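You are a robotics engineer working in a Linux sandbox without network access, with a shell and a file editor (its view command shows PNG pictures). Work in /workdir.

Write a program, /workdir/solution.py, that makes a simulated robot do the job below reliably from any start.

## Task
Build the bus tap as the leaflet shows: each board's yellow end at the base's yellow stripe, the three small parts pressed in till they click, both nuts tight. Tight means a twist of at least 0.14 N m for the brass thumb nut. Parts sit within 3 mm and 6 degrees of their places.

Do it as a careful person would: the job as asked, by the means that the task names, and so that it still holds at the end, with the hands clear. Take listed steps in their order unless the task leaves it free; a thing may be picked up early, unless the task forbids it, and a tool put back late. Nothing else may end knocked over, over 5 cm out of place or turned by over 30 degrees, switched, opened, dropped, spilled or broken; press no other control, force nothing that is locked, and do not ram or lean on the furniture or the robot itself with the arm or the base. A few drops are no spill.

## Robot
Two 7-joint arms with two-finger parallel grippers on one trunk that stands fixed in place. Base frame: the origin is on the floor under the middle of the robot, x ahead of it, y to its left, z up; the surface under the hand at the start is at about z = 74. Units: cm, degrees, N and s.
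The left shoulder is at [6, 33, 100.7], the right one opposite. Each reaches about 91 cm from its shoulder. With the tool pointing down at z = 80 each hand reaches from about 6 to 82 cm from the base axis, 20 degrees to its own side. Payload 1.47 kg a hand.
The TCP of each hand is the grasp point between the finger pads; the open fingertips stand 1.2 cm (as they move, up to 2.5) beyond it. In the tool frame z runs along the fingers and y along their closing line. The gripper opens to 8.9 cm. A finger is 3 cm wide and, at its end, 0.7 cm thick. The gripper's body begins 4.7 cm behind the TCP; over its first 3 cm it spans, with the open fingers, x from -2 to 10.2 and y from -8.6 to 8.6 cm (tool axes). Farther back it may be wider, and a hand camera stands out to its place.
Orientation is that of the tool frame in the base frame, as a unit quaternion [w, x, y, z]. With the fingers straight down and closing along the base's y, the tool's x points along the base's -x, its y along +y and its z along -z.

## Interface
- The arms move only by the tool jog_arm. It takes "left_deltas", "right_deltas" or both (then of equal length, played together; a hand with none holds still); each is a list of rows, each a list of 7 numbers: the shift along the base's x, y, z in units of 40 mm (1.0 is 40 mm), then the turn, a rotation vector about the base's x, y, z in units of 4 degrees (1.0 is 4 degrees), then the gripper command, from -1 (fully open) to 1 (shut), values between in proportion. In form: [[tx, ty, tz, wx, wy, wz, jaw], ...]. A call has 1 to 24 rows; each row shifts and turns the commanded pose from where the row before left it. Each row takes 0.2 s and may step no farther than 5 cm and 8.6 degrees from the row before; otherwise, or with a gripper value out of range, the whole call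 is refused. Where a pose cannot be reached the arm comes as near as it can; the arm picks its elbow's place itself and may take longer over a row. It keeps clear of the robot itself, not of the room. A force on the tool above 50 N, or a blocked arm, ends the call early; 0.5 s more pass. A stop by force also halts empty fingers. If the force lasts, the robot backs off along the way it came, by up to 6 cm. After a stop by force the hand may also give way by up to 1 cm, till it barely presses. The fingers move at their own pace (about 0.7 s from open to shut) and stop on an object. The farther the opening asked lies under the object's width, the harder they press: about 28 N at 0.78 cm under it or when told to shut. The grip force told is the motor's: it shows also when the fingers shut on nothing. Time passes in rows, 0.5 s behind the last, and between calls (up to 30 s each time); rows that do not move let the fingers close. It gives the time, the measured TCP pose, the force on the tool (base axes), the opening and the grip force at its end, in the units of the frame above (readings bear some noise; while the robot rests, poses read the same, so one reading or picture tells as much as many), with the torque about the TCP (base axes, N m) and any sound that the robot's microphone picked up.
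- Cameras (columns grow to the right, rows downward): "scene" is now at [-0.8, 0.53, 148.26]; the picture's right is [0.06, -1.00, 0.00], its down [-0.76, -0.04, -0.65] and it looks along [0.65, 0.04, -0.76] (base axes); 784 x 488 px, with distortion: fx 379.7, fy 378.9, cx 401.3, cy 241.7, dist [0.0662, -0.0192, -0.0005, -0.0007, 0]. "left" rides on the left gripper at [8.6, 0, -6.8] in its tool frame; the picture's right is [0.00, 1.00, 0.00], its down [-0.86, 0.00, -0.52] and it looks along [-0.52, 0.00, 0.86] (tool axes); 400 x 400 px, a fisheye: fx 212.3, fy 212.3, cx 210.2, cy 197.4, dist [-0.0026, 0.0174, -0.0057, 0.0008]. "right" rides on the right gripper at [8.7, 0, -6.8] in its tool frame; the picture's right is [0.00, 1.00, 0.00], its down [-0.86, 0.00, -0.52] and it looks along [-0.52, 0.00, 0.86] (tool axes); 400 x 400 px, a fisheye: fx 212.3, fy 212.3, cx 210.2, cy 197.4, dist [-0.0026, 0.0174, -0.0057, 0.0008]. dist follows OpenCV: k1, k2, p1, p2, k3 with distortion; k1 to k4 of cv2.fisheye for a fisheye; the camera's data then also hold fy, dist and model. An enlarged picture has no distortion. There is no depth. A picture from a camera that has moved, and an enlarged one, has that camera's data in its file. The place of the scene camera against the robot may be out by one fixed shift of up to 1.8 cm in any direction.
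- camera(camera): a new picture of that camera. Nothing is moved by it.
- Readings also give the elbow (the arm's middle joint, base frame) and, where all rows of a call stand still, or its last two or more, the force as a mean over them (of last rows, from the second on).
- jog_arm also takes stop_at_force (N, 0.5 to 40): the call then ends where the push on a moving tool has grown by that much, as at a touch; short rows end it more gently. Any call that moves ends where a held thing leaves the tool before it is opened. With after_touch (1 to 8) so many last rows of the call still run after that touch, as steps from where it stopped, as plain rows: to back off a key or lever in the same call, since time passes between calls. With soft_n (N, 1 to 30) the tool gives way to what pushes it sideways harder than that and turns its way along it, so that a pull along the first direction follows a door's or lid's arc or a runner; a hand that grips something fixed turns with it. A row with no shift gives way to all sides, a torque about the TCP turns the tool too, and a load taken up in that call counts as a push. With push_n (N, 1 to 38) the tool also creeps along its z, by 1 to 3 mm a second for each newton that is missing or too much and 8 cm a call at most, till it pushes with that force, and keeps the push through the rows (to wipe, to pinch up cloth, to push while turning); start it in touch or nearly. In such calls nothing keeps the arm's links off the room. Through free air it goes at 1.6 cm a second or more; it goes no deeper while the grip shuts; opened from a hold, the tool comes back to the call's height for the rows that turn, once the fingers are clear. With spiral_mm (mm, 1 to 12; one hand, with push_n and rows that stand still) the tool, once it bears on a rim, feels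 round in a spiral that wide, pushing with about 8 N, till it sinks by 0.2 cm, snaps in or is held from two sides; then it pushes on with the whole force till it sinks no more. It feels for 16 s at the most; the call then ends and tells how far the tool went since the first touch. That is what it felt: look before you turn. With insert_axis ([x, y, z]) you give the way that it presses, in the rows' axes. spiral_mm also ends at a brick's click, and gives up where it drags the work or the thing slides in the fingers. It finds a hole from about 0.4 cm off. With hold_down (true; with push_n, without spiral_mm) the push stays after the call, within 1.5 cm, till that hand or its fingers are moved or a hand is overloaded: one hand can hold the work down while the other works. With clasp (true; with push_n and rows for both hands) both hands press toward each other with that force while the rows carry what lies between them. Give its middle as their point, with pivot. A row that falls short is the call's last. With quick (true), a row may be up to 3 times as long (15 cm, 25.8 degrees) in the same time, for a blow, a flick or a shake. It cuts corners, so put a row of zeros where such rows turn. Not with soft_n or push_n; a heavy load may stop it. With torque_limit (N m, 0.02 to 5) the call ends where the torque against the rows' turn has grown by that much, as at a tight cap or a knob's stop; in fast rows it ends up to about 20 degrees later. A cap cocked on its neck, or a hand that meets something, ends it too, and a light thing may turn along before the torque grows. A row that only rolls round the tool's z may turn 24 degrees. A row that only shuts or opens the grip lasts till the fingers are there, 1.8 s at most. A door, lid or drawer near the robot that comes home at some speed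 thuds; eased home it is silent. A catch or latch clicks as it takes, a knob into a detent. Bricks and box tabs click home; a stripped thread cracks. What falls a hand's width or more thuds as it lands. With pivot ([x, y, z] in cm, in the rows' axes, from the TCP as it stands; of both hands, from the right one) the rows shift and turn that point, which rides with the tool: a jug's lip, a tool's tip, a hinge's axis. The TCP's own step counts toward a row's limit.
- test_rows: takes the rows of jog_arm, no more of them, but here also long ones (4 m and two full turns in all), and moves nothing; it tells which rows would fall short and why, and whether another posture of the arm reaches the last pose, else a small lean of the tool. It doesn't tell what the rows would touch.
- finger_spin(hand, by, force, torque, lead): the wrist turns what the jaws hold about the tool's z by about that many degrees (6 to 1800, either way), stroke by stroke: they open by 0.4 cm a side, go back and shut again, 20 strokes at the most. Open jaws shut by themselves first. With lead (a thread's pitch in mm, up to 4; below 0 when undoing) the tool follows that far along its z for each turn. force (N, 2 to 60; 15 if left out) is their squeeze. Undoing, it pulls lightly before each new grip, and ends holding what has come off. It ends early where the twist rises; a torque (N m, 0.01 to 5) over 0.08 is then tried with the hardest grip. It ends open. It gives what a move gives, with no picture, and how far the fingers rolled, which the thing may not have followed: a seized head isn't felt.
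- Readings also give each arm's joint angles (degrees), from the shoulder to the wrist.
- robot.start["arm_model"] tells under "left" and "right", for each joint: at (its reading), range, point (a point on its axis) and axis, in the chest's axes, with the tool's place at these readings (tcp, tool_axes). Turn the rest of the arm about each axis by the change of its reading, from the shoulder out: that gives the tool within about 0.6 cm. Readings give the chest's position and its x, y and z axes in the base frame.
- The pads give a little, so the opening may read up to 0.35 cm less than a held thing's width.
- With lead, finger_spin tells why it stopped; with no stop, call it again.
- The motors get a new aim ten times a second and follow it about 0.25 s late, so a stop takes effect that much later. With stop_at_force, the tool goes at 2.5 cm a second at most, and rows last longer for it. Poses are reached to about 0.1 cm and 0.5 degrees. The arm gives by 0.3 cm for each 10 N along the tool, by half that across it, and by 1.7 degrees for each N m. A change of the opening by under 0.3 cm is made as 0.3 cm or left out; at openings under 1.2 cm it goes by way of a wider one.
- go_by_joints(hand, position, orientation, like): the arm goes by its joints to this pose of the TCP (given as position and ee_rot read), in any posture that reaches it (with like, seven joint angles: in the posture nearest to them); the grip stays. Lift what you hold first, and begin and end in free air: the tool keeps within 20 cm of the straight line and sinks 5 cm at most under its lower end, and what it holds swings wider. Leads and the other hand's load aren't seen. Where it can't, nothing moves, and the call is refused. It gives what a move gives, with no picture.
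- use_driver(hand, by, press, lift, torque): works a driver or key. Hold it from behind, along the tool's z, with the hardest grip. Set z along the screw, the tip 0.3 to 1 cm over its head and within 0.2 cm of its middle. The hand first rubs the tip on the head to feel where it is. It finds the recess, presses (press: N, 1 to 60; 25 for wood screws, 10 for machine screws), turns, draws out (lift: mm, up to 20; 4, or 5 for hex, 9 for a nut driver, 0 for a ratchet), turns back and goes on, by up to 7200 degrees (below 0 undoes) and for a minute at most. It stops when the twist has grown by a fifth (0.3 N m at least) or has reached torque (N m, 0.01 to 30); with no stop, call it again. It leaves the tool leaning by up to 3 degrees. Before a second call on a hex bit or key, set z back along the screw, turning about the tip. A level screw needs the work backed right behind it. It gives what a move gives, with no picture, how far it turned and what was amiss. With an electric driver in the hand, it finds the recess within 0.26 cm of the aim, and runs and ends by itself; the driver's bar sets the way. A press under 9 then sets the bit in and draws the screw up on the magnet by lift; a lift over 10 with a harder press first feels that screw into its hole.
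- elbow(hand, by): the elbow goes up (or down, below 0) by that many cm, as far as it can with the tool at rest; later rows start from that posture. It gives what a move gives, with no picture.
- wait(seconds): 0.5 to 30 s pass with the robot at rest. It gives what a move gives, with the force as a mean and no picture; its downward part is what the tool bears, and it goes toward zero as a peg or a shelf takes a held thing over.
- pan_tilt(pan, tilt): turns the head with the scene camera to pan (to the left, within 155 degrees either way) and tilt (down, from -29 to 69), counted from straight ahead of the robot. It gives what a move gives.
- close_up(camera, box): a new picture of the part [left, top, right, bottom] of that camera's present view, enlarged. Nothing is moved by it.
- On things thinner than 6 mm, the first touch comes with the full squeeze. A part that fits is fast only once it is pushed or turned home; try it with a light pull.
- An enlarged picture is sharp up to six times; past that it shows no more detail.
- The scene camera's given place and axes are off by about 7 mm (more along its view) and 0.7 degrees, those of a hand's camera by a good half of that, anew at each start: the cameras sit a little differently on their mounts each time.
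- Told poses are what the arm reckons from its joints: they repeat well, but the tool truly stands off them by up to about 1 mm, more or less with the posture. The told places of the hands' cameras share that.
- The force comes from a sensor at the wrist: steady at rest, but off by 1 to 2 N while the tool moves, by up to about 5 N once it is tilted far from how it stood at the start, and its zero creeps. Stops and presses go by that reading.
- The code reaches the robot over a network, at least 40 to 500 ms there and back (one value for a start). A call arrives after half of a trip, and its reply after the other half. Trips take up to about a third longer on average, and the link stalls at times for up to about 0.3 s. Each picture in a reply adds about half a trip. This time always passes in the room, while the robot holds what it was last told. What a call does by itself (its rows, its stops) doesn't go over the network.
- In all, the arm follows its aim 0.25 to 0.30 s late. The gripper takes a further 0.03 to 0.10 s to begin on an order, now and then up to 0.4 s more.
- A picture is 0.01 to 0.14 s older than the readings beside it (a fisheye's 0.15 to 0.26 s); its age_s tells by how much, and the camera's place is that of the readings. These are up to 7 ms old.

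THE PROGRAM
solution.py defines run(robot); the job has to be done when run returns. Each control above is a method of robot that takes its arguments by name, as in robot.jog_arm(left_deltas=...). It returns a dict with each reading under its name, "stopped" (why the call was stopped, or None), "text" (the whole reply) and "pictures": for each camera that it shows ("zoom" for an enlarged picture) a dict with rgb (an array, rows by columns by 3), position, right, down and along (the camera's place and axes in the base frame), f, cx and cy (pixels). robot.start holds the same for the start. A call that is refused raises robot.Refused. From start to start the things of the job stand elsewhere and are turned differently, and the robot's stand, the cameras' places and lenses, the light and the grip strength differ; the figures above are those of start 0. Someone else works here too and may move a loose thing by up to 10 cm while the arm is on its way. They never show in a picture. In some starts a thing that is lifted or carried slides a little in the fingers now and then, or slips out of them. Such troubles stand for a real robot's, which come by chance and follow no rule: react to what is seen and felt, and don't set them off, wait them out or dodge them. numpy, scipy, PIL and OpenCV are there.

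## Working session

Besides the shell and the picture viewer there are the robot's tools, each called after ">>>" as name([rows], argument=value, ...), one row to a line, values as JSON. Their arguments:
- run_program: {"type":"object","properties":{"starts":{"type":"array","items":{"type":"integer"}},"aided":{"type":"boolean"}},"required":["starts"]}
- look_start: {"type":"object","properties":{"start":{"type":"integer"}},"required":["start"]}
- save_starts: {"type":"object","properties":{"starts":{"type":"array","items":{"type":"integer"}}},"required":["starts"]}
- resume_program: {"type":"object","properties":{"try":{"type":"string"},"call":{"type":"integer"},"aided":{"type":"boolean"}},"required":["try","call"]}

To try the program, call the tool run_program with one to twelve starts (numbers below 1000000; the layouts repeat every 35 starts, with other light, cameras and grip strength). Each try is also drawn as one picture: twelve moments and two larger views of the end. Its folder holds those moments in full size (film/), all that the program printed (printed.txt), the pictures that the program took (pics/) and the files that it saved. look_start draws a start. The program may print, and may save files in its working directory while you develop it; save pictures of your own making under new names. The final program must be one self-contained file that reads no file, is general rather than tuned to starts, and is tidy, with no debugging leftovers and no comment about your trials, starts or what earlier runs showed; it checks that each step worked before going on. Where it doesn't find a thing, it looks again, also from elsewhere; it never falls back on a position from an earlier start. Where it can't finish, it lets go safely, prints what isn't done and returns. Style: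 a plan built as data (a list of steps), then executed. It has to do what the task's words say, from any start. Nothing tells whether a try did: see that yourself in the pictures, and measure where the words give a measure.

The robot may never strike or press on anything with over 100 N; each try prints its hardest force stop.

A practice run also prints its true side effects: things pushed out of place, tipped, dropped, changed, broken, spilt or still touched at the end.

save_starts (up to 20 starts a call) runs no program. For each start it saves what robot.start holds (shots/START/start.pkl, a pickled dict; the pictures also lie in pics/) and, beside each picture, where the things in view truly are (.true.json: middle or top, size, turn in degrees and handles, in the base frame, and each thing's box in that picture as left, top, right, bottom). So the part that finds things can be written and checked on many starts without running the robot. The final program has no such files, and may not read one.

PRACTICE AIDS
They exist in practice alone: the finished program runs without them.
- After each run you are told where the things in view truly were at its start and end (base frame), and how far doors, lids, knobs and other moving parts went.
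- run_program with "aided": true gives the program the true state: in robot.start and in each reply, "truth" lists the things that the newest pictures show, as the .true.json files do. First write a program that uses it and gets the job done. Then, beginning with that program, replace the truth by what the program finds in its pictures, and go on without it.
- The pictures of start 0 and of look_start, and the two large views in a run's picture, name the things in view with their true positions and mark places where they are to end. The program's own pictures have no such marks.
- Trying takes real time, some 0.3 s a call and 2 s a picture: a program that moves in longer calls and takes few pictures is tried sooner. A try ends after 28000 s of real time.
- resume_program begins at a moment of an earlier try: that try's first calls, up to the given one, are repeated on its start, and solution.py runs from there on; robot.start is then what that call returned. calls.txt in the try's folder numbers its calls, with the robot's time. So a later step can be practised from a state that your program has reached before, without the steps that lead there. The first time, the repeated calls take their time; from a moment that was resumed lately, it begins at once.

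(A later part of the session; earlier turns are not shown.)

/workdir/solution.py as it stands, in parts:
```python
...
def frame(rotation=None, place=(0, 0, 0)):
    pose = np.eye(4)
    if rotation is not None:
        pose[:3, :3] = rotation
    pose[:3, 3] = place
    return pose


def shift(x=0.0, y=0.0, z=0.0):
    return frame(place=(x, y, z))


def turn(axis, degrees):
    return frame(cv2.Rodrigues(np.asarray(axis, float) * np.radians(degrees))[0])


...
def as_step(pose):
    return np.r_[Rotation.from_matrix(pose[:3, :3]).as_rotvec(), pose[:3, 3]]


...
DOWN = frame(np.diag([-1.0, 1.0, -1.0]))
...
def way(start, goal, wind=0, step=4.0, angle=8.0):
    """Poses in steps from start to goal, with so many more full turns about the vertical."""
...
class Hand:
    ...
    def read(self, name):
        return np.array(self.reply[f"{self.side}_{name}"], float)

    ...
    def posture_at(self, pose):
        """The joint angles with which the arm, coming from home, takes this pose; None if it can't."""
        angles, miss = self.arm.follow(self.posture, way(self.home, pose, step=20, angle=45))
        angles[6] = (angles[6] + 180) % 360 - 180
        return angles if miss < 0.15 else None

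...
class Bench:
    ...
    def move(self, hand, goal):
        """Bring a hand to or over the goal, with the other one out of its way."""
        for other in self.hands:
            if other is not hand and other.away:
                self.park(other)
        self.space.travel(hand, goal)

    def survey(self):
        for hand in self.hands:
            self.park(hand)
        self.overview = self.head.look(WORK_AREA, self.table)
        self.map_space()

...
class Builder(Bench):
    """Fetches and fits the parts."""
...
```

View /workdir/runs/028_start1/film.png

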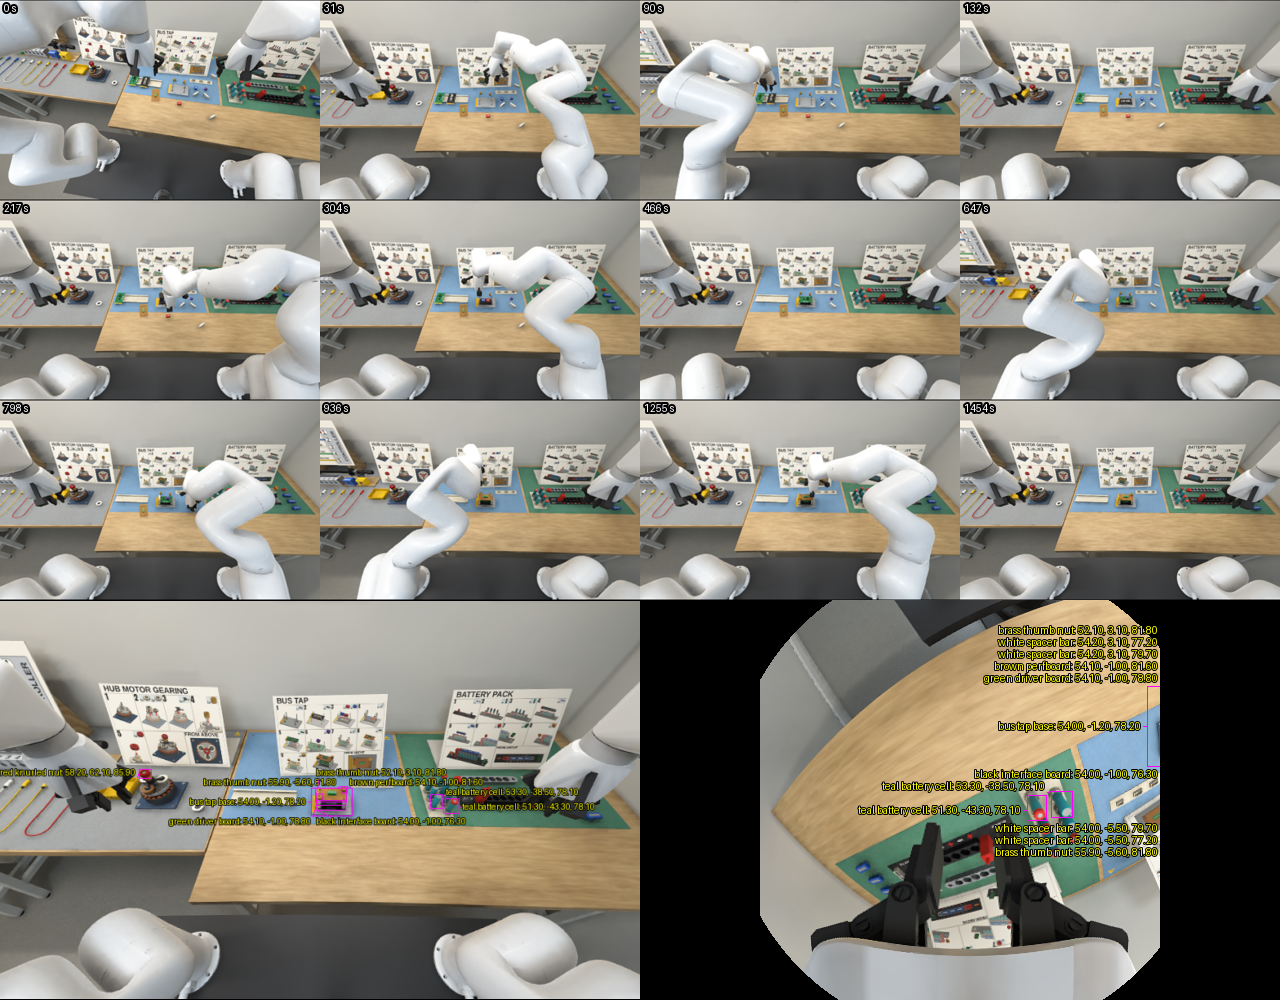

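```bash
cd /workdir; for s in 1 8 9; do echo "#### $s"; grep -B3 -A1 "spiral_mm" runs/028_start$s/log.txt | grep "load\|spiral\|off seek\|board" | cut -c1-200; done
```

```text
#### 1
[80 t177 r315]   load 80 moved [-0.03  0.07 -0.03] [ 0.  -0.3 -0.2] [0.46 0.63]   TRUE d[-0.16 -0.02 -0.01] yaw-90.0 tilt1
[80 t177 r315]   track 80  [-0.03 -0.02] 0.02 [0.58 1.  ] board [0.12 0.06] -0.17   TRUE d[-0.09  0.06  0.01] yaw-90.0 tilt0
[84 t187 r339]      jog_arm right {'push_n': 24, 'spiral_mm': 4} [54.16, 0.67, 79.5] F [-1.0, 0.0, 1.8] T [-0.05, -0.06, 0.0] w 2.0 stopped in row 2 (right hand): it sank and bears again, or is held f
[84 t187 r339]       off seek [-0.13  0.07 -0.03] [ 0.5 -0.3 -0. ]
[112 t238 r430]   load 112 moved [ 0.02 -0.07  0.02] [ 0.1 -0.3 -0.4] [0.51 0.92]   TRUE d[-0.14  0.14  0.04] yaw-90.0 tilt1
[112 t238 r430]   track 112  [-0.01 -0.01] -0.04 [0.47 0.68] board [0.   0.05] 0.1   TRUE d[-0.06  0.15  0.01] yaw-90.0 tilt0
[116 t253 r474]      jog_arm right {'push_n': 24, 'spiral_mm': 4} [53.97, -2.92, 79.48] F [-0.7, 0.4, 1.2] T [-0.03, -0.11, 0.01] w 2.0 stopped in row 2 (right hand): it sank and bears again, or is he
[116 t253 r474]       off seek [ 0.05 -0.08 -0.11] [0.1 0.  0.1]
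[281 t602 r1080]   load 281 moved [-0.02 -0.02 -0.02] [ 0.   0.  -0.1] [0.73 0.99]   TRUE d[-0.05  0.08  0.11] yaw-90.0 tilt0
[281 t602 r1080]   track 281  [-0.06 -0.02] 0.0 [0.68 1.  ] board [0.06 0.02] 0.07   TRUE d[-0.08  0.13  0.01] yaw-90.0 tilt0
[285 t614 r1158]      jog_arm right {'push_n': 24, 'spiral_mm': 4} [54.11, -2.61, 81.92] F [-0.6, 0.3, 2.3] T [-0.1, 0.03, 0.0] w 1.28 stopped in row 2 (right hand): it sank and bears again, or is hel
[285 t614 r1158]       off seek [-0.13  0.02 -0.11] [ 0.3  0.2 -0.1]
#### 8
[81 t180 r329]   load 81 moved [0.   0.02 0.  ] [0.  0.4 0.1] [0.47 0.85]   TRUE d[-0.1   0.06  0.16] yaw6.0 tilt1
[81 t180 r329]   track 81  [-0.   -0.05] 0.02 [0.61 1.  ] board [0.08 0.03] 0.03   TRUE d[0.   0.11 0.22] yaw5.0 tilt0
[85 t199 r382]      jog_arm right {'push_n': 24, 'spiral_mm': 4} [54.02, 3.03, 79.27] F [-0.5, 0.2, 1.2] T [0.0, -0.1, -0.02] w 2.0 stopped in row 2 (right hand): it sank and bears again, or is held f
[85 t199 r382]       off seek [-0.53 -0.81 -0.1 ] [-0.3  0.9 -0.1]
[132 t297 r553]   load 132 moved [0.04 0.02 0.04] [ 0.1  0.2 -0.5] [0.37 0.79]   TRUE d[-0.06  0.12  0.2 ] yaw6.0 tilt2
[132 t297 r553]   track 132  [-0.05 -0.05] -0.09 [0.62 0.46] board [-0.05 -0.03] -0.09   TRUE d[-0.05  0.04  0.12] yaw6.0 tilt1
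[136 t320 r621]      jog_arm right {'push_n': 24, 'spiral_mm': 4} [57.0, 3.06, 79.7] F [2.1, 7.6, 6.2] T [0.23, -0.19, -0.02] w 2.0   
[136 t320 r621]       off seek [-0.36 -0.33  0.31] [-0.6  0.4  0.2]
[141 t329 r644]   load 141 moved [-0.01 -0.   -0.01] [0.1 0.2 0. ] [0.44 0.82]   TRUE d[-0.08  0.12  0.16] yaw4.0 tilt1
[141 t329 r644]   track 141  [0.01 0.02] 0.01 [0.5  0.67] board [ 0.07 -0.05] -0.48   TRUE d[-0.11  0.02  0.12] yaw5.0 tilt1
[145 t344 r686]      jog_arm right {'push_n': 24, 'spiral_mm': 4} [56.69, 2.56, 79.34] F [-0.9, -0.4, 1.4] T [-0.02, -0.1, -0.02] w 2.0 stopped in row 2 (right hand): it sank and bears again, or is he
[145 t344 r686]       off seek [-0.33  0.   -0.04] [ 0.9  0.6 -1. ]
#### 9
[83 t158 r304]   load 83 moved [0.03 0.06 0.02] [ 0.  -0.1  0.1] [0.57 0.93]   TRUE d[ 0.09 -0.01 -0.13] yaw-92.0 tilt0
[83 t158 r304]   track 83  [-0.01 -0.  ] 0.1 [0.77 1.  ] board [0.04 0.07] 0.02   TRUE d[ 0.06 -0.03  0.03] yaw-92.0 tilt0
[87 t173 r346]      jog_arm right {'push_n': 24, 'spiral_mm': 4} [55.7, 12.82, 79.51] F [0.0, -0.3, 0.7] T [0.04, -0.02, 0.0] w 1.99 stopped in row 2 (right hand): it sank and bears again, or is held 
[87 t173 r346]       off seek [-0.08 -0.11 -0.  ] [0.2 0.2 0.4]
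[114 t222 r435]   load 114 moved [ 0.03 -0.09  0.03] [-0.  -0.2 -0.4] [0.39 0.92]   TRUE d[ 0.12  0.01 -0.11] yaw-91.0 tilt1
[114 t222 r435]   track 114  [0.   0.02] 0.04 [0.62 1.  ] board [-0.   -0.08] 0.07   TRUE d[0.05 0.04 0.03] yaw-92.0 tilt0
[118 t237 r481]      jog_arm right {'push_n': 24, 'spiral_mm': 4} [55.32, 9.07, 79.53] F [0.3, -0.1, 1.6] T [0.01, 0.06, 0.0] w 1.99 stopped in row 2 (right hand): it sank and bears again, or is held 
[118 t237 r481]       off seek [ 0.15 -0.29  0.02] [0.  1.5 0.6]
[290 t559 r1072]   load 290 moved [ 0.01 -0.    0.01] [-0.  0. -0.] [0.52 0.97]   TRUE d[-0.04 -0.15  0.08] yaw87.0 tilt1
[290 t559 r1072]   track 290  [-0.    0.01] 0.02 [0.73 1.  ] board [0.01 0.06] 0.13   TRUE d[ 0.05 -0.15  0.03] yaw-92.0 tilt0
[294 t570 r1142]      jog_arm left {'push_n': 24, 'spiral_mm': 4} [55.57, 9.7, 82.18] F [-0.8, 0.3, 2.0] T [0.05, -0.04, 0.0] w 1.27 stopped in row 2 (left hand): it sank and bears again, or is held f
[294 t570 r1142]       off seek [-0.18  0.01 -0.14] [ 0.1 -0.3  0.4]
```

```bash
cd /workdir; sed -n '/t566.*===== stack spacer/,/t602.*=====/p' runs/028_start3/log.txt | cut -c1-220; sed -n 227,241p runs/028_start3/calls.txt | cut -c1-300; echo; grep -B6 -A1 '!!' runs/028_start8/log.txt | cut -c1-220
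```

```text
[226 t566 r1049] ===== stack spacer [4.3  0.   1.96] 1
[230 t574 r1064]   recognise spacer [230] scene 0.52 [0.32 1.  ]  [85.37 53.08 75.46]/[-169.2  -73.7  -82.5]   TRUE d[-31.77 -50.48   1.54] yaw38.0 tilt1
[231 t574 r1067]   recognise spacer [231] scene 0.77 [0.68 0.99]  [ 73.66 -10.67  75.48]/[-4.2 39.  -2.9]   TRUE d[-7.46  3.27 -0.08] yaw-161.0 tilt0
[233 t583 r1075]   recognise spacer [233]  0.63 [0.47 1.  ]  [ 74.14 -10.1   74.99]/[-79.2 -79.4  79.6]   TRUE d[-7.94  2.7   0.41] yaw-161.0 tilt0
[236 t592 r1087]   recognise spacer [233, 236]  0.52 [0.34 0.94]  [ 74.18 -10.98  74.65]/[ 143.   -77.8 -143.5]   TRUE d[-7.98  3.58  0.75] yaw-161.0 tilt0
[237 t592 r1090]   recognise spacer [237] scene 0.72 [0.63 0.92]  [73.64 -4.51 75.51]/[175.9 -38.8   2.8]   TRUE d[-7.44 -2.89 -0.11] yaw-161.0 tilt0
[239 t598 r1098]   recognise spacer [239]  0.65 [0.55 0.91]  [75.29 -6.32 75.16]/[-124.3  -84.9  -55.5]   TRUE d[-9.09 -1.08  0.24] yaw-161.0 tilt0
[240 t602 r1102] !! carry_out the right hand did not get where it should (it fell short)
[240 t602 r1102] ===== stack spacer [4.3  0.   1.96] 2
227 572.7 s jog_arm
228 574.5 s go_by_joints
229 574.9 s close_up
230 576.9 s close_up
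231 577.8 s close_up
232 582.6 s jog_arm
233 583.1 s close_up
234 589.4 s jog_arm
235 591.7 s jog_arm
236 592.1 s close_up
237 593.4 s close_up
238 597.9 s jog_arm
239 598.5 s close_up
240 601.6 s jog_arm
241 607.7 s jog_arm

[94 t212 r411]   recognise red module [94] scene 0.51 [0.34 0.89] 0.03 [ 72.93 -47.04  74.89]/[ 76.   13.2 -57.8]   TRUE d[-26.64  25.44   0.12] yaw135.0 tilt0
[95 t212 r414]   recognise red module [95] scene 1.01 [0.92 0.94] 0.41 [ 46.6  -21.76  74.48]/[134.7   0.3   0. ]   TRUE d[-0.3   0.16  0.53] yaw135.0 tilt0
[97 t218 r421]   recognise red module [97]  1.09 [1.   0.94] 0.52 [ 46.37 -21.58  74.76]/[134.6   0.1  -0. ]   TRUE d[-0.07 -0.02  0.25] yaw135.0 tilt0
[99 t224 r431]   recognise red module [97, 99]  0.72 [0.47 0.91] 0.47 [ 46.38 -21.69  74.96]/[136.6   3.5   4.5]   TRUE d[-0.08  0.09  0.05] yaw135.0 tilt0
[99 t224 r431]   plan right FINAL cost 0.86 w2.0 o3.2 gc0.05 [ 46.4  -21.45  77.35] yaw-43 tilt6 -> [57.69  3.53 79.31] yaw-174 tilt0 0.1s
[103 t235 r446]    merit pick 103 -0.02 [0. 0.] [ 46.38 -21.69  74.96]/[136.6   3.5   4.5]   TRUE d[0.22 6.19 0.05] yaw137.0 tilt0
[103 t235 r446] !! pick the red module is no longer where it was
[103 t235 r446] !! carry_out the red module is no longer where it was
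[103 t235 r446] ===== plug_in red module [1.7  0.   1.88] 2
--
[184 t416 r818]   seating 0.11
[184 t416 r818] ===== stack spacer [4.3  0.   1.96] 1
[188 t424 r835]   recognise spacer [188] scene 0.67 [0.65 0.72]  [69.85 -0.17 75.15]/[86.4 -4.  -0.3]   TRUE d[-0.25 -0.13  0.25] yaw86.0 tilt0
[190 t431 r843]   recognise spacer [190]  0.91 [0.88 0.98]  [69.68 -0.31 75.15]/[85.6 -0.2  0.1]   TRUE d[-0.08  0.01  0.25] yaw86.0 tilt0
[193 t440 r855]   recognise spacer [190, 193]  0.86 [0.71 0.89]  [69.62 -0.27 75.26]/[85.8 -0.1  0.1]   TRUE d[-0.02 -0.03  0.14] yaw86.0 tilt0
[193 t440 r856]   plan right FINAL cost 1.31 w5.2 o6.4 gc0.00 [69.62 -0.27 77.2 ] yaw-94 tilt0 -> [59.55  2.69 78.92] yaw-175 tilt0 0.1s
[196 t447 r866] !! pick the right hand did not get where it should (it fell short)
[196 t447 r866] !! carry_out the right hand did not get where it should (it fell short)
[196 t447 r866] ===== stack spacer [4.3  0.   1.96] 2
--
[205 t464 r902]   recognise spacer [205]  0.56 [0.56 0.56]  [57.33 -0.56 82.04]/[153.3 -90.  -58.6]   TRUE d[-6.53  2.56 -5.04] yaw5.0 tilt1
[205 t464 r902]   from hand [55.08  2.48 75.79] ['[55.94 12.06 78.78]/[-95.1 -60.3 -93. ]', '[56.29 13.72 75.52]/[ -85.4  -62.5 -101.2]']
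[207 t474 r914]   recognise spacer [207]  0.74 [0.65 0.95]  [56.56 11.99 78.73]/[-59.7 -86.7 144.5]   TRUE d[-5.76 -9.99 -1.73] yaw5.0 tilt1
[209 t480 r922]   recognise spacer [207, 209]  0.61 [0.43 1.  ]  [56.69 12.41 74.3 ]/[ -8.6 -82.   92.9]   TRUE d[ -5.89 -10.41   2.7 ] yaw5.0 tilt1
[209 t480 r923]   plan right stage cost 4.29 w5.2 o6.4 gc0.80 [56.96 12.02 76.51] yaw-96 tilt8 -> [ 42.   -20.65  76.76] yaw90 tilt0 0.4s
[215 t497 r945]    merit pick 215 0.32 [0.24 0.5 ] [56.81 12.6  74.3 ]/[ -8.9 -82.   92.9]   TRUE d[ -6.01 -10.6    2.7 ] yaw5.0 tilt1
[215 t497 r945] !! pick the spacer is no longer where it was
[215 t497 r945] !! carry_out the spacer is no longer where it was
[215 t497 r945] ===== stack spacer [4.3  0.   1.96] 3
--
[222 t511 r976]   recognise spacer [222]  0.55 [0.45 0.79]  [58.6  -0.44 81.89]/[  3.4 -62.9  91.4]   TRUE d[-7.8   2.44 -4.89] yaw5.0 tilt1
[222 t511 r976]   from hand [55.08  2.48 75.79] ['[56.11 13.09 76.37]/[ -48.6  -81.3 -138.5]', '[55.37 13.14 76.18]/[-6.3 -1.2 27.3]']
[224 t522 r988]   recognise spacer [224]  0.74 [0.62 1.  ]  [56.5  12.34 75.96]/[-168.3  -71.6 -108. ]   TRUE d[ -5.7  -10.34   1.04] yaw5.0 tilt1
[226 t527 r995]   recognise spacer [224, 226]  0.61 [0.41 1.  ]  [56.65 12.39 74.35]/[ -8.7 -85.7  92.9]   TRUE d[ -5.85 -10.39   2.65] yaw5.0 tilt1
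[226 t527 r996]   plan right stage cost 3.57 w5.2 o6.4 gc0.20 [56.76 12.02 76.28] yaw-96 tilt4 -> [ 42.   -20.65  76.46] yaw90 tilt0 1.2s
[232 t545 r1022]    merit pick 232 0.32 [0.23 0.53] [56.61 12.72 74.35]/[-10.6 -85.7  92.9]   TRUE d[ -5.81 -10.72   2.65] yaw5.0 tilt1
[232 t545 r1022] !! pick the spacer is no longer where it was
[232 t545 r1022] !! carry_out the spacer is no longer where it was
[233 t551 r1028] end
```

```bash
cd /workdir; grep "=====\|end$" runs/028_start1/log.txt | cut -c1-100; sed -n '/===== start_nut/,$p' runs/028_start1/log.txt | cut -c1-250 | grep -v "scene"
```

```text
[25 t62 r93] ===== stack black board [0.  0.  0.6] 1
[57 t126 r229] ===== plug_in blue module [-1.7   0.    1.88] 1
[89 t192 r351] ===== plug_in red module [1.7  0.   1.88] 1
[121 t258 r487] ===== stack spacer [-4.3   0.    1.96] 1
[156 t326 r606] ===== stack spacer [4.3  0.   1.96] 1
[189 t398 r737] ===== stack green board [0.   0.   3.16] 1
[223 t461 r856] ===== plug_in purple plug [1.5  0.   4.44] 1
[290 t620 r1170] ===== stack spacer [-4.3   0.    4.52] 1
[331 t710 r1319] ===== stack spacer [4.3  0.   4.52] 1
[401 t854 r1572] ===== stack brown board [0.   0.   5.72] 1
[428 t903 r1665] ===== start_nut nut [4.3  2.   6.58] 1
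[469 t1027 r1960] ===== start_nut nut [-4.3  -2.    6.58] 1
[523 t1172 r2329] ===== tighten nut [4.3  2.   6.58] 1
[541 t1309 r2928] ===== tighten nut [-4.3  -2.    6.58] 1
[561 t1454 r3317] end
[428 t903 r1665] ===== start_nut nut [4.3  2.   6.58] 1
[435 t920 r1692]   recognise nut [435]  0.75 [0.64 1.  ]  [54.18  5.07 75.17]/[-73.7 -90.   73.1]   TRUE d[ 8.72 -2.37 -0.27] yaw-33.0 tilt0
[437 t925 r1701]   recognise nut [435, 437]  0.43 [0.32 0.7 ]  [54.12  5.1  76.19]/[146.5 -21.5   0. ]   TRUE d[ 8.78 -2.4  -1.29] yaw-33.0 tilt0
[440 t928 r1708]   recognise nut [440]  0.80 [0.75 0.92]  [62.68  2.58 74.94]/[160.2 -11.9  -0. ]   TRUE d[ 0.22  0.12 -0.04] yaw-33.0 tilt0
[442 t934 r1715]   recognise nut [440, 442]  0.78 [0.49 0.95]  [62.88  2.57 75.04]/[-98.8  -0.   -0. ]   TRUE d[ 0.02  0.13 -0.14] yaw-33.0 tilt0
[442 t934 r1716]   plan right FINAL cost 1.05 w2.1 o3.3 gc0.00 [62.88  2.57 77.04] yaw-143 tilt0 -> [55.97 -5.41 83.8 ] yaw-90 tilt0 0.3s
[448 t955 r1742]    merit pick 448 0.73 [0.63 0.97] [63.12  2.58 75.04]/[-143.2   -0.     0. ]   TRUE d[-0.22  0.12 -0.14] yaw-33.0 tilt0
[455 t966 r1757]   picked 2.03 offset [ 0.02  0.   -0.06] [ 44.  53. -19.  68.  17.  61. -14.]
[457 t969 r1763]   track 457 far [0.1  0.08] 0.44 [0.88 1.  ]   TRUE d[-0.08  0.19  0.02] yaw-90.0 tilt0
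[459 t972 r1768]   load 459 moved [0.03 0.09 0.03] [ 0. -0. -0.] [0.49 0.51]   TRUE d[-0.17 -0.1  -0.08] yaw20.0 tilt0
[459 t972 r1768]   track 459  [0. 0.] 0.01 [0.68 1.  ]   TRUE d[-0.09  0.19  0.02] yaw-90.0 tilt0
[462 t977 r1772]   lined up: off [ 0.01 -0.01  0.04] [0.  0.4 0.1] [ 40.  26. -13. 102.   8.  53. -66.]
[463 t980 r1784]      jog_arm right {'push_n': 7} [56.0, -5.4, 84.31] F [-1.7, 0.9, 6.6] T [0.02, -0.02, 0.01] w 2.03   
[463 t980 r1784]       off press [-0.15 -0.01  0.54] [-0.4  0.  -0.1]
[464 t982 r1809]      jog_arm right {'push_n': 7} [56.0, -5.4, 84.31] F [-1.6, 1.2, 6.7] T [-0.02, -0.04, 0.01] w 2.0   
[464 t982 r1809]       off press [-0.15 -0.01  0.54] [-0.4  0.2 -0.1]
[465 t1022 r1951]      finger_spin right {'by': 720, 'force': 15, 'torque': 0.07} [56.02, -5.63, 84.23] F [-0.5, -0.1, 0.9] T [0.01, -0.05, 0.0] w 3.13   ['fingers rolled: 720.0']
[468 t1027 r1958]   track 468 far [0.21 0.05] -1.11 [0.94 1.  ]   TRUE d[-0.04  0.2   0.02] yaw-91.0 tilt0
[469 t1027 r1960]    merit seating 469 0.68 [0.74 0.54] [4.27 1.96 6.99]/[ 0.  -0.4 -0. ]   TRUE d[-0.02  0.22 -0.11] yaw16.0 tilt0
[469 t1027 r1960]   seating 0.41
[469 t1027 r1960] ===== start_nut nut [-4.3  -2.    6.58] 1
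[476 t1044 r1984]   recognise nut [476]  0.67 [0.53 1.  ]  [51.19  5.06 76.07]/[-88.4 -89.9 176.8]   TRUE d[  4.81 -10.56   6.03] yaw16.0 tilt0
[479 t1053 r1997]   recognise nut [476, 479]  0.58 [0.41 0.93]  [51.13  4.91 77.63]/[-91.8 -77.7 180. ]   TRUE d[  4.87 -10.41   4.47] yaw16.0 tilt0
[487 t1073 r2028]   recognise nut [487]  0.55 [0.36 1.  ]  [ 94.43 -27.78  75.18]/[117.7 -89.9   1.5]   TRUE d[-32.53  22.88  -0.28] yaw-8.0 tilt0
[489 t1079 r2036]   recognise nut [487, 489]  0.56 [0.26 1.  ]  [ 94.46 -27.62  74.07]/[-118.4  -82.4 -180. ]   TRUE d[-32.56  22.72   0.83] yaw-8.0 tilt0
[499 t1089 r2057]   recognise nut [499]  0.74 [0.76 0.69]  [61.93 -4.99 75.02]/[178.8  -8.7   0. ]   TRUE d[-0.03  0.09 -0.12] yaw-8.0 tilt0
[501 t1094 r2064]   recognise nut [499, 501]  0.72 [0.65 0.8 ]  [62.03 -4.98 74.97]/[-135.1    0.2    0.1]   TRUE d[-0.13  0.08 -0.07] yaw-8.0 tilt0
[501 t1094 r2065]   plan right FINAL cost 1.07 w2.1 o3.3 gc0.00 [62.02 -4.98 76.97] yaw165 tilt0 -> [52.23  2.92 83.82] yaw-91 tilt0 0.4s
[505 t1106 r2076]    merit pick 505 0.65 [0.51 0.96] [62.1  -5.02 74.97]/[165.4   0.1  -0.1]   TRUE d[-0.2   0.12 -0.07] yaw-8.0 tilt0
[510 t1114 r2085]   picked 2.03 offset [-0.    0.    0.02] [ 50.  46. -31.  86.  27.  56.  26.]
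[512 t1118 r2095]   track 512 far [-0.24  0.12] 0.08 [0.78 1.  ]   TRUE d[-0.16 -0.03  0.02] yaw-91.0 tilt0
[514 t1121 r2101]   load 514 moved [0.01 0.1  0.01] [-0.  -0.1 -0. ] [0.63 0.52]   TRUE d[-0.13 -0.01 -0.03] yaw96.0 tilt0
[514 t1121 r2101]   track 514  [-0.    0.02] -0.01 [0. 0.]   TRUE d[-0.18 -0.03  0.02] yaw-91.0 tilt0
[517 t1126 r2108]   lined up: off [ 0.07  0.08 -0.03] [-0.2  0.   0.4] [ 50.  30. -15.  96.  10.  55. -58.]
[518 t1129 r2124]      jog_arm right {'push_n': 7} [52.25, 3.17, 84.33] F [-2.4, 0.2, 6.2] T [-0.02, 0.02, -0.01] w 2.03   
[518 t1129 r2124]       off press [-0.03 -0.02  0.48] [-0.  -0.  -0.4]
[519 t1168 r2319]      finger_spin right {'by': 720, 'force': 15, 'torque': 0.07} [52.2, 3.1, 84.18] F [0.1, -0.1, 1.3] T [0.01, 0.04, -0.01] w 3.13   ['fingers rolled: 720.0']
[522 t1172 r2327]   track 522 far [ 0.1 -0.1] 0.39 [0.95 1.  ]   TRUE d[-0.18  0.07  0.02] yaw-91.0 tilt0
[523 t1172 r2329]    merit seating 523 0.66 [0.75 0.46] [-4.29 -2.    6.88]/[0.2 0.6 0.1]   TRUE d[-0.13  0.17 -0.03] yaw102.0 tilt0
[523 t1172 r2329]   seating 0.3
[523 t1172 r2329] ===== tighten nut [4.3  2.   6.58] 1
[531 t1190 r2350]   track 531 far [ 0.04 -0.06] -0.09 [0.96 1.  ]   TRUE d[-0.12  0.1   0.02] yaw-91.0 tilt0
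[534 t1255 r2698]      finger_spin right {'by': 1080, 'force': 15, 'torque': 0.07} [56.04, -5.61, 84.06] F [-0.2, 0.3, 1.1] T [-0.06, -0.02, 0.0] w 3.13   ['fingers rolled: 1080.0']
[535 t1290 r2878]      finger_spin right {'by': 1080, 'force': 15, 'torque': 0.07} [55.99, -5.74, 84.01] F [-0.4, 0.2, 1.4] T [-0.04, -0.05, -0.01] w 3.13 the twist at the wrist rose to the torque asked for  ['fingers rolled: 345.0']
[537 t1305 r2919]      finger_spin right {'by': 45, 'force': 60, 'torque': 0.18} [55.99, -5.7, 83.85] F [-0.1, 0.0, 1.5] T [-0.02, -0.01, 0.0] w 3.13 the twist at the wrist rose to the torque asked for  ['fingers rolled: 24.0']
[540 t1309 r2926]   track 540 far [0.15 0.2 ] -0.6 [0.97 1.  ]   TRUE d[-0.12  0.15  0.02] yaw-92.0 tilt0
[541 t1309 r2928]    merit seating 541 0.68 [0.7  0.62] [4.31 2.   6.69]/[ 0.1 -0.  -0.3]   TRUE d[-0.22  0.11 -0.11] yaw-9.0 tilt0
[541 t1309 r2928]   seating 0.11
[541 t1309 r2928] ===== tighten nut [-4.3  -2.    6.58] 1
[549 t1329 r2953]   track 549 far [-0.09 -0.19] -0.43 [0.87 1.  ]   TRUE d[0.07 0.06 0.02] yaw-92.0 tilt0
[552 t1394 r3142]      finger_spin left {'by': 1080, 'force': 15, 'torque': 0.07} [52.15, 3.1, 83.89] F [0.0, -0.5, 0.2] T [0.05, 0.03, -0.02] w 3.13   ['fingers rolled: 1080.0']
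[553 t1428 r3250]      finger_spin left {'by': 1080, 'force': 15, 'torque': 0.07} [52.13, 3.07, 83.8] F [-0.3, -0.5, 0.5] T [0.04, -0.01, -0.03] w 3.13 the twist at the wrist rose to the torque asked for  ['fingers rolled: 337.0']
[555 t1444 r3301]      finger_spin left {'by': 45, 'force': 60, 'torque': 0.18} [52.12, 3.06, 83.79] F [-0.3, -0.5, 0.1] T [0.05, -0.02, -0.01] w 3.13 the twist at the wrist rose to the torque asked for  ['fingers rolled: 24.0']
[558 t1448 r3308]   track 558 far [-0.09 -0.17] 0.26 [0.98 1.  ]   TRUE d[0.04 0.06 0.02] yaw-91.0 tilt0
[559 t1448 r3310]    merit seating 559 0.66 [0.84 0.22] [-4.28 -2.    6.61]/[ 0.1  1.  -0.6]   TRUE d[ 0.03  0.04 -0.05] yaw72.0 tilt0
[559 t1448 r3310]   seating 0.03
[561 t1454 r3317] end
```

```bash
cd /workdir; for s in 1 3 8 9; do head -22 runs/028_start$s/log.txt | grep -v merit | cut -c1-200; done; grep -B7 -A7 '!! carry' runs/028_start9/log.txt | cut -c1-220; ls runs/028_start9 runs/028_start9/pics | head -20
```

```text
[14 t31 r45]   calibration [-0.13  0.47 -0.3 ] [-0.02  0.03  0.22] [54.09 -1.14 75.12]/[-89.9  -0.3   0.1]   TRUE d[-0.08  0.12  0.13] yaw-90.0 tilt0
[14 t31 r45]       8 [ 0.66 -0.21 -0.06] [-0.01  0.02 -0.04] [0.82 1.  ]
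[14 t31 r45]       10 [-0.15  0.21  0.01] [-0.01 -0.02  0.01] [0.95 1.  ]
[14 t31 r45]       12 [ 0.07 -0.06  0.02] [ 0.02 -0.    0.03] [0.97 1.  ]
[14 t31 r45]       14 [-0.22  0.06  0.03] [ 0.  0. -0.] [0.97 0.99]
[25 t62 r93]   calibration [ 0.02 -0.23  0.13] [ 0.04 -0.11 -0.28] [53.95 -1.11 75.24]/[-90.5   0.1  -0. ]   TRUE d[0.05 0.12 0.01] yaw-90.0 tilt0
[25 t62 r93]       19 [ 0.54  0.07 -0.19] [-0.    0.02 -0.03] [0.84 1.  ]
[25 t62 r93]       21 [-0.13 -0.06 -0.  ] [ 0.   -0.02  0.  ] [0.98 1.  ]
[25 t62 r93]       23 [ 0.05 -0.35  0.05] [ 0.01 -0.01  0.05] [0.97 0.98]
[25 t62 r93]       25 [-0.19  0.29  0.11] [-0.01  0.   -0.01] [0.97 1.  ]
[25 t62 r93] table 74.14
[25 t62 r93] ===== stack black board [0.  0.  0.6] 1
[30 t73 r117]   recognise black board [30] scene 0.85 [0.79 0.98]  [57.88 24.5  75.07]/[-1.8 -0.1  0.5]   TRUE d[-0.67  0.09  0.54] yaw-1.0 tilt0
[32 t79 r124]   recognise black board [32]  0.86 [0.83 0.92]  [57.15 24.49 75.55]/[-1.7  0.1 -0.1]   TRUE d[0.06 0.1  0.06] yaw-1.0 tilt0
[15 t34 r47]   calibration [-0.05  0.15 -0.06] [ 0.09 -0.02  0.06] [59.3   5.93 75.2 ]/[40.1 -0.   0.1]   TRUE d[-0.   -0.12  0.05] yaw40.0 tilt0
[15 t34 r47]       9 [ 0.04 -0.13 -0.  ] [-0.03  0.    0.05] [0.87 1.  ]
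[15 t34 r47]       11 [ 0.03 -0.02  0.02] [-0.    0.01 -0.01] [0.98 1.  ]
[15 t34 r47]       13 [-0.27  0.04 -0.06] [ 0.02  0.   -0.  ] [0.93 0.99]
[15 t34 r47]       15 [0.13 0.11 0.04] [ 0.01 -0.02 -0.03] [0.93 1.  ]
[26 t68 r100]   calibration [-0.26  0.31 -0.7 ] [-0.45  0.28 -0.14] [59.21  5.87 75.26]/[40.6  0.  -0.2]   TRUE d[ 0.09 -0.08 -0.01] yaw40.0 tilt0
[26 t68 r100]       20 [-0.03 -0.09  0.12] [ 0.04 -0.03 -0.05] [0.86 1.  ]
[26 t68 r100]       22 [ 0.17  0.1  -0.06] [-0.01  0.04  0.  ] [0.99 1.  ]
[26 t68 r100]       24 [-0.03  0.02  0.  ] [ 0.01 -0.01  0.  ] [0.96 1.  ]
[26 t68 r100]       26 [-0.09 -0.03 -0.05] [-0.04  0.01  0.04] [0.9  0.99]
[26 t68 r100] table 74.16
[26 t68 r100] ===== stack black board [0.  0.  0.6] 1
[31 t79 r122]   recognise black board [31] scene 0.87 [0.82 1.  ]  [68.19 30.83 74.1 ]/[-27.2   0.1  -0.3]   TRUE d[-1.22  0.03  1.51] yaw-27.0 tilt0
[33 t86 r131]   recognise black board [33]  0.83 [0.81 0.87]  [66.91 30.94 75.56]/[-27.2  -0.   -0.1]   TRUE d[ 0.06 -0.08  0.05] yaw-27.0 tilt0
[14 t32 r45]   calibration [-0.19 -0.47  0.22] [ 0.17 -0.22 -0.05] [56.06  4.09 75.37]/[5.4 0.2 0.2]   TRUE d[ 0.03  0.02 -0.12] yaw5.0 tilt0
[14 t32 r45]       8 [ 0.02 -0.06  0.1 ] [0.01 0.   0.05] [0.87 1.  ]
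[14 t32 r45]       10 [ 0.06  0.04 -0.04] [-0.07 -0.   -0.02] [0.98 1.  ]
[14 t32 r45]       12 [-0.23 -0.22  0.01] [ 0.05 -0.01  0.03] [0.97 0.89]
[14 t32 r45]       14 [ 0.09  0.26 -0.07] [-0.01  0.01 -0.08] [0.94 0.99]
[25 t62 r97]   calibration [-0.2   0.29 -0.14] [-0.49  0.11 -0.33] [56.11  4.09 75.03]/[ 5.4  0.2 -0.1]   TRUE d[-0.02 -0.    0.22] yaw5.0 tilt0
[25 t62 r97]       19 [-0.06 -0.14 -0.13] [-0.01  0.    0.14] [0.8 1. ]
[25 t62 r97]       21 [0.09 0.13 0.04] [ 0.02  0.01 -0.03] [0.99 1.  ]
[25 t62 r97]       23 [-0.02 -0.14 -0.04] [-0.03  0.01 -0.04] [0.96 0.88]
[25 t62 r97]       25 [-0.01  0.15  0.15] [ 0.02 -0.03  0.01] [0.88 1.  ]
[25 t62 r97] table 73.93
[25 t62 r97] ===== stack black board [0.  0.  0.6] 1
[30 t73 r119]   recognise black board [30] scene 0.85 [0.8  0.99]  [57.94 23.78 75.26]/[-5.5 -0.1  0.4]   TRUE d[-0.23 -0.41  0.35] yaw-5.0 tilt0
[32 t79 r127]   recognise black board [32]  0.88 [0.86 0.93]  [57.67 23.32 75.64]/[-5.5  0.  -0.1]   TRUE d[ 0.04  0.04 -0.03] yaw-5.0 tilt0
[14 t29 r41]   calibration [0.09 0.17 0.45] [ 0.11 -0.18 -0.2 ] [55.8  11.13 75.05]/[-92.2   0.2   0.2]   TRUE d[-0.09 -0.11  0.2 ] yaw-92.0 tilt0
[14 t29 r41]       8 [ 0.35 -0.01 -0.12] [ 0.03 -0.01 -0.01] [0.86 1.  ]
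[14 t29 r41]       10 [-0.21 -0.02  0.03] [-0.01  0.01 -0.02] [0.98 1.  ]
[14 t29 r41]       12 [ 0.14 -0.25  0.02] [ 0.   -0.03 -0.02] [0.93 0.98]
[14 t29 r41]       14 [-0.21  0.4   0.06] [-0.01  0.02  0.11] [0.98 0.98]
[25 t57 r88]   calibration [-0.08  0.12 -0.62] [-0.59  0.17  0.72] [55.62 10.96 75.23]/[-91.6  -0.2   0.2]   TRUE d[0.09 0.03 0.03] yaw-92.0 tilt0
[25 t57 r88]       19 [ 0.65 -0.15 -0.05] [-0.    0.01 -0.07] [0.85 1.  ]
[25 t57 r88]       21 [-0.15  0.28  0.02] [-0.   -0.   -0.02] [0.98 0.99]
[25 t57 r88]       23 [0.1  0.02 0.08] [0.01 0.01 0.04] [0.96 1.  ]
[25 t57 r88]       25 [-0.3  -0.08 -0.05] [-0.   -0.02  0.03] [0.91 1.  ]
[25 t57 r88] table 74.13
[25 t57 r88] ===== stack black board [0.  0.  0.6] 1
[30 t67 r111]   recognise black board [30] scene 0.86 [0.8 1. ]  [60.07 33.94 74.19]/[12.4  0.1 -0.2]   TRUE d[-0.86 -0.27  1.42] yaw12.0 tilt0
[32 t72 r118]   recognise black board [32]  0.88 [0.86 0.92]  [59.3  33.83 75.38]/[11.8  0.1 -0. ]   TRUE d[-0.1  -0.17  0.23] yaw12.0 tilt0
[222 t419 r838] ===== plug_in purple plug [1.5  0.   4.44] 1
[226 t425 r848]   recognise purple plug [226] scene 0.97 [0.98 0.96]  [37.64 12.11 74.73]/[-161.   -0.   90.]   TRUE d[ 0.05 -0.   -0.13] yaw-161.0 tilt90
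[228 t429 r855]   recognise purple plug [228]  0.95 [0.92 1.  ]  [37.73 12.56 74.02]/[18.4  0.1  0.4]   TRUE d[-0.03 -0.46  0.59] yaw-161.0 tilt90
[230 t434 r864]   recognise purple plug [228, 230]  0.84 [0.62 0.93]  [37.61 12.52 74.16]/[18.3 -0.2  0.7]   TRUE d[ 0.09 -0.42  0.45] yaw-161.0 tilt90
[230 t434 r864]   plan left FINAL cost 1.67 w1.3 o2.5 gc0.65 [37.61 12.49 76.85] yaw-162 tilt1 -> [55.59  9.44 82.36] yaw-93 tilt0 0.1s
[234 t442 r875]    merit pick 234 0.01 [0.02 0.  ] [37.67 12.64 74.16]/[-161.6    0.2   -0.7]   TRUE d[-0.67 -9.85  0.45] yaw-160.0 tilt90
[234 t442 r875] !! pick the purple plug is no longer where it was
[234 t442 r875] !! carry_out the purple plug is no longer where it was
[234 t442 r875] ===== plug_in purple plug [1.5  0.   4.44] 2
[240 t454 r895]   track 240 far [-0.01 -0.09] -0.11 [0.81 1.  ] board [-0.04  0.07] -0.02   TRUE d[ 0.01 -0.03  0.03] yaw-92.0 tilt0
[241 t454 r897]    merit seating 241 0.33 [0.47 0.  ] [1.45 0.07 4.71]/[ 0.2  1.9 -0.5]   TRUE d[-18.58  -6.69  -5.32] yaw-160.0 tilt90
[241 t454 r897]   seating inf
[243 t457 r902]   from hand [55.58 10.93 78.54] []
[244 t457 r904]   recognise purple plug [244] scene 0.96 [0.96 0.97]  [36.73  2.98 74.73]/[ 19.6   0.  -90.1]   TRUE d[ 0.26 -0.17 -0.13] yaw-160.0 tilt90
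[246 t460 r909]   recognise purple plug [246]  0.92 [0.89 1.  ]  [37.12  2.96 74.15]/[-160.6   -0.    89.9]   TRUE d[-0.12 -0.15  0.45] yaw-160.0 tilt90
--
[290 t559 r1072]   track 290  [-0.    0.01] 0.02 [0.73 1.  ] board [0.01 0.06] 0.13   TRUE d[ 0.05 -0.15  0.03] yaw-92.0 tilt0
[293 t563 r1085]   lined up: off [-0.09  0.    0.04] [-0.3  0.2 -0.3] [ 39.  25. -15. 108.   8.  48. 107.]
[294 t570 r1142]      jog_arm left {'push_n': 24, 'spiral_mm': 4} [55.57, 9.7, 82.18] F [-0.8, 0.3, 2.0] T [0.05, -0.04, 0.0] w 1.27 stopped in row 2 (left hand): it sank and bears again, or is held from two sides; the c
[294 t570 r1142]       off seek [-0.18  0.01 -0.14] [ 0.1 -0.3  0.4]
[298 t575 r1152]   track 298 far [-0.01  0.1 ] 0.29 [0.74 1.  ] board [0.03 0.03] 0.19   TRUE d[-0.04 -0.15  0.03] yaw-92.0 tilt0
[299 t575 r1154]    merit seating 299 1.00 [0.99 1.  ] [1.53 0.04 4.06]/[-0.6  0.8 -0.2]   TRUE d[-0.12 -0.03  0.33] yaw87.0 tilt0
[299 t575 r1154]   seating 0.38
[299 t575 r1154] !! carry_out the purple plug is not seated
[299 t575 r1154] ===== plug_in purple plug [1.5  0.   4.44] 3
[304 t587 r1170]   track 304 far [ 0.12 -0.02] -0.26 [0.82 1.  ] board [-0.04  0.04] 0.1   TRUE d[-0.02 -0.03  0.03] yaw-92.0 tilt0
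[305 t587 r1172]    merit seating 305 0.81 [0.76 0.94] [1.42 0.01 4.45]/[-1.2 -1.5  0.9]   TRUE d[-0.05 -0.02 -0.07] yaw87.0 tilt0
[305 t587 r1172]   seating 0.02
[305 t587 r1172] ===== stack spacer [-4.3   0.    4.52] 1
[308 t592 r1181]   recognise spacer [308] scene 0.88 [0.85 0.94]  [ 65.13 -22.82  75.92]/[90.8 -0.1 -0. ]   TRUE d[ 0.37 -0.08 -0.52] yaw91.0 tilt0
[310 t597 r1187]   recognise spacer [310]  0.98 [0.98 0.98]  [ 65.36 -23.21  75.47]/[91.  11.4  1.4]   TRUE d[ 0.14  0.31 -0.07] yaw91.0 tilt0
runs/028_start9:
calls.txt
film
film.png
log.txt
pics
printed.txt
rec.pkl
solution.py

runs/028_start9/pics:
000_left.json
000_left.png
000_right.json
000_right.png
000_scene.json
000_scene.png
002_scene.json
002_scene.png
007_zoom.json
```

```bash
cd /workdir; cat > dev/tr_tail.py <<'EOF'

def run(robot):
    b = Builder(robot); b.survey(); h = b.hands[1]
    def rows(poses, start):
        poses = [start, *poses]
        return np.array([[*(q[:3, 3] - a[:3, 3]) / 4, *np.degrees(as_step(frame(q[:3, :3] @ a[:3, :3].T))[:3]) / 4, -1] for a, q in zip(poses, poses[1:])]).tolist()
    import time
    goal = shift(69.62, -0.27, 87) @ turn(Z, -94) @ DOWN
    for g, wind in ((goal, 0), (goal, 1), (goal, -1), (shift(95, 0, 87) @ DOWN, 0)):
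        t = time.time(); r = robot.test_rows(right_deltas=rows(way(h.pose, g, wind, step=12, angle=30), h.pose))
        print(round(time.time() - t, 2), {k: v for k, v in r.items() if k != 'text'}, r['text'][:900])
    print(h.posture_at(goal))
    b.move(h, goal); print(h.read('joint angles'))
EOF
cat src/[a-z]_*.py dev/tr_tail.py > solution.py
```

```text
(no output)
```

>>> run_program(starts=[8], aided=true)

```text
start 8: the program ran to its end; ended at 15 s after 11 calls; force stops 0; side effects: none; picture: runs/029_start8/film.png
truly, at the start (base frame, cm): bus tap base middle [56.1, 4.1, 78.2], turned 5.0 degrees; black interface board middle [57.4, 23.4, 76.1], turned -5.0 degrees; green driver board middle [58.3, 32.1, 76.1], turned -5.0 degrees; brown perfboard middle [70.2, 18.2, 75.6], turned -86.0 degrees; white spacer bar middle [69.6, -0.3, 75.4], turned 86.0 degrees; white spacer bar middle [62.5, -10.9, 75.4], turned -157.0 degrees; white spacer bar middle [65.1, -26.3, 75.4], turned 64.0 degrees; white spacer bar middle [69.2, 6.4, 75.4], turned -156.0 degrees; blue transceiver module middle [43.5, -5.1, 75.0], turned 75.0 degrees; red isolator module middle [46.3, -21.6, 75.0], turned 135.0 degrees; purple resistor plug middle [57.9, -19.2, 74.8], turned 155.0 degrees; brass thumb nut middle [72.3, 12.3, 74.9], turned 94.0 degrees; brass thumb nut middle [60.0, -4.1, 74.9], turned 82.0 degrees; teal battery cell middle [58.3, -33.5, 78.1], turned -90.0 degrees; teal battery cell middle [56.3, -38.3, 78.1], turned -90.0 degrees; teal battery cell middle [62.3, -33.5, 78.1], turned -90.0 degrees
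truly, at the end (base frame, cm): bus tap base middle [56.1, 4.1, 78.2], turned 5.0 degrees; black interface board middle [57.4, 23.4, 76.1], turned -5.0 degrees; green driver board middle [58.3, 32.1, 76.1], turned -5.0 degrees; brown perfboard middle [70.2, 18.2, 75.6], turned -86.0 degrees; white spacer bar middle [69.6, -0.3, 75.4], turned 86.0 degrees; white spacer bar middle [62.5, -10.9, 75.4], turned -157.0 degrees; white spacer bar middle [65.1, -26.3, 75.4], turned 64.0 degrees; white spacer bar middle [69.2, 6.4, 75.4], turned -156.0 degrees; blue transceiver module middle [43.5, -5.1, 75.0], turned 75.0 degrees; red isolator module middle [46.3, -21.6, 75.0], turned 135.0 degrees; purple resistor plug middle [57.9, -19.2, 74.8], turned 155.0 degrees; brass thumb nut middle [72.3, 12.3, 74.9], turned 94.0 degrees; brass thumb nut middle [60.0, -4.1, 74.9], turned 82.0 degrees; module stand middle [69.8, -12.6, 74.8], turned -90.0 degrees; leaflet middle [86.4, 19.3, 87.5], turned -94.0 degrees; board rest middle [57.7, 23.3, 74.9], turned -95.0 degrees
entre': [56.1, 4.1, 78.2], 'size': [15.0, 9.0, 8.0], 'yaw': 5.0, 'tilt': 0, 'foot_top_z': [74.2, 82.2]}, {'name': 'black interface board', 'centre': [57.4, 23.4, 76.1], 'size': [10.6, 5.6, 1.0], 'yaw': -5.0, 'tilt': 0, 'foot_top_z': [75.6, 76.6]}, {'name': 'green driver board', 'centre': [58.3, 32.1, 76.1], 'size': [10.6, 5.6, 1.0], 'yaw': -5.0, 'tilt': 0, 'foot_top_z': [75.6, 76.6]}, {'name': 'brown perfboard', 'centre': [70.2, 18.2, 75.6], 'size': [10.6, 5.6, 1.5], 'yaw': -86.0, 'tilt': 8, 'foot_top_z': [74.2, 77.1]}, {'name': 'white spacer bar', 'centre': [69.6, -0.3, 75.4], 'size': [1.2, 5.1, 2.4], 'yaw': 86.0, 'tilt': 0, 'foot_top_z': [74.2, 76.6]}, {'name': 'white spacer bar', 'centre': [62.5, -10.9, 75.4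], 'size': [1.2, 5.1, 2.4], 'yaw': -157.0, 'tilt': 0, 'foot_top_z': [74.2, 76.6]}, {'name': 'white spacer bar', 'centre': [65.1, -26.3, 75.4], 'size': [1.2, 5.1, 2.4], 'yaw': 64.0, 'tilt': 0, 'foot_top_z': [74.2, 76.6]}, {'name': 'white spacer bar', 'centre': [69.2, 6.4, 75.4], 'size': [1.2, 5.1, 2.4], 'yaw': -156.0, 'tilt': 0, 'foot_top_z': [74.2, 76.6]}, {'name': 'blue transceiver module', 'centre': [43.5, -5.1, 75.0], 'size': [2.8, 2.0, 2.0], 'yaw': 75.0, 'tilt': 0, 'foot_top_z': [74.0, 76.0]}, {'name': 'red isolator module', 'centre': [46.3, -21.6, 75.0], 'size': [2.8, 2.0, 2.0], 'yaw': 135.0, 'tilt': 0, 'foot_top_z': [74.0, 76.0]}, {'name': 'purple resistor plug', 'centre': [57.9, -19.2, 74.8], 'size': [2.0, 1.3, 2.0], 'yaw': 155.0, 'tilt': 90, 'foot_top_z': [74.2, 75.5]}, {'name': 'brass thumb nut', 'centre': [72.3, 12.3, 74.9], 'size': [2.1, 2.1, 1.4], 'yaw': 94.0, 'tilt': 0, 'foot_top_z': [74.2, 75.6]}, {'name': 'brass thumb nut', 'centre': [60.0, -4.1, 74.9], 'size': [2.1, 2.1, 1.4], 'yaw': 82.0, 'tilt': 0, 'foot_top_z': [74.2, 75.6]}, {'name': 'teal battery cell', 'centre': [56.3, -38.3, 78.1], 'size': [2.1, 2.1, 7.0], 'yaw': -90.0, 'tilt': 0, 'foot_top_z': [74.6, 81.6]}, {'name': 'new gear', 'centre': [57.2, 52.1, 74.8], 'size': [4.0, 4.0, 1.3], 'yaw': -90.0, 'tilt': 0, 'foot_top_z': [74.2, 75.5]}, {'name': 'teal battery cell', 'centre': [60.3, -38.3, 78.1], 'size': [2.1, 2.1, 7.0], 'yaw': -90.0, 'tilt': 0, 'foot_top_z': [74.6, 81.6]}], 'pictures': {}} right hand would fall short: row 5, 6, 7 (row 5: the arm is stretched; short by 4.3 cm and 1.0 degrees; no clear posture reaches the last pose from here)
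[ 33.96709399  69.15539202 -28.66098853  27.32491726  26.69236459
  86.43581116 -64.75142576]
[ 32.2  70.  -23.5  24.7  22.   87.1 -63.5]
```

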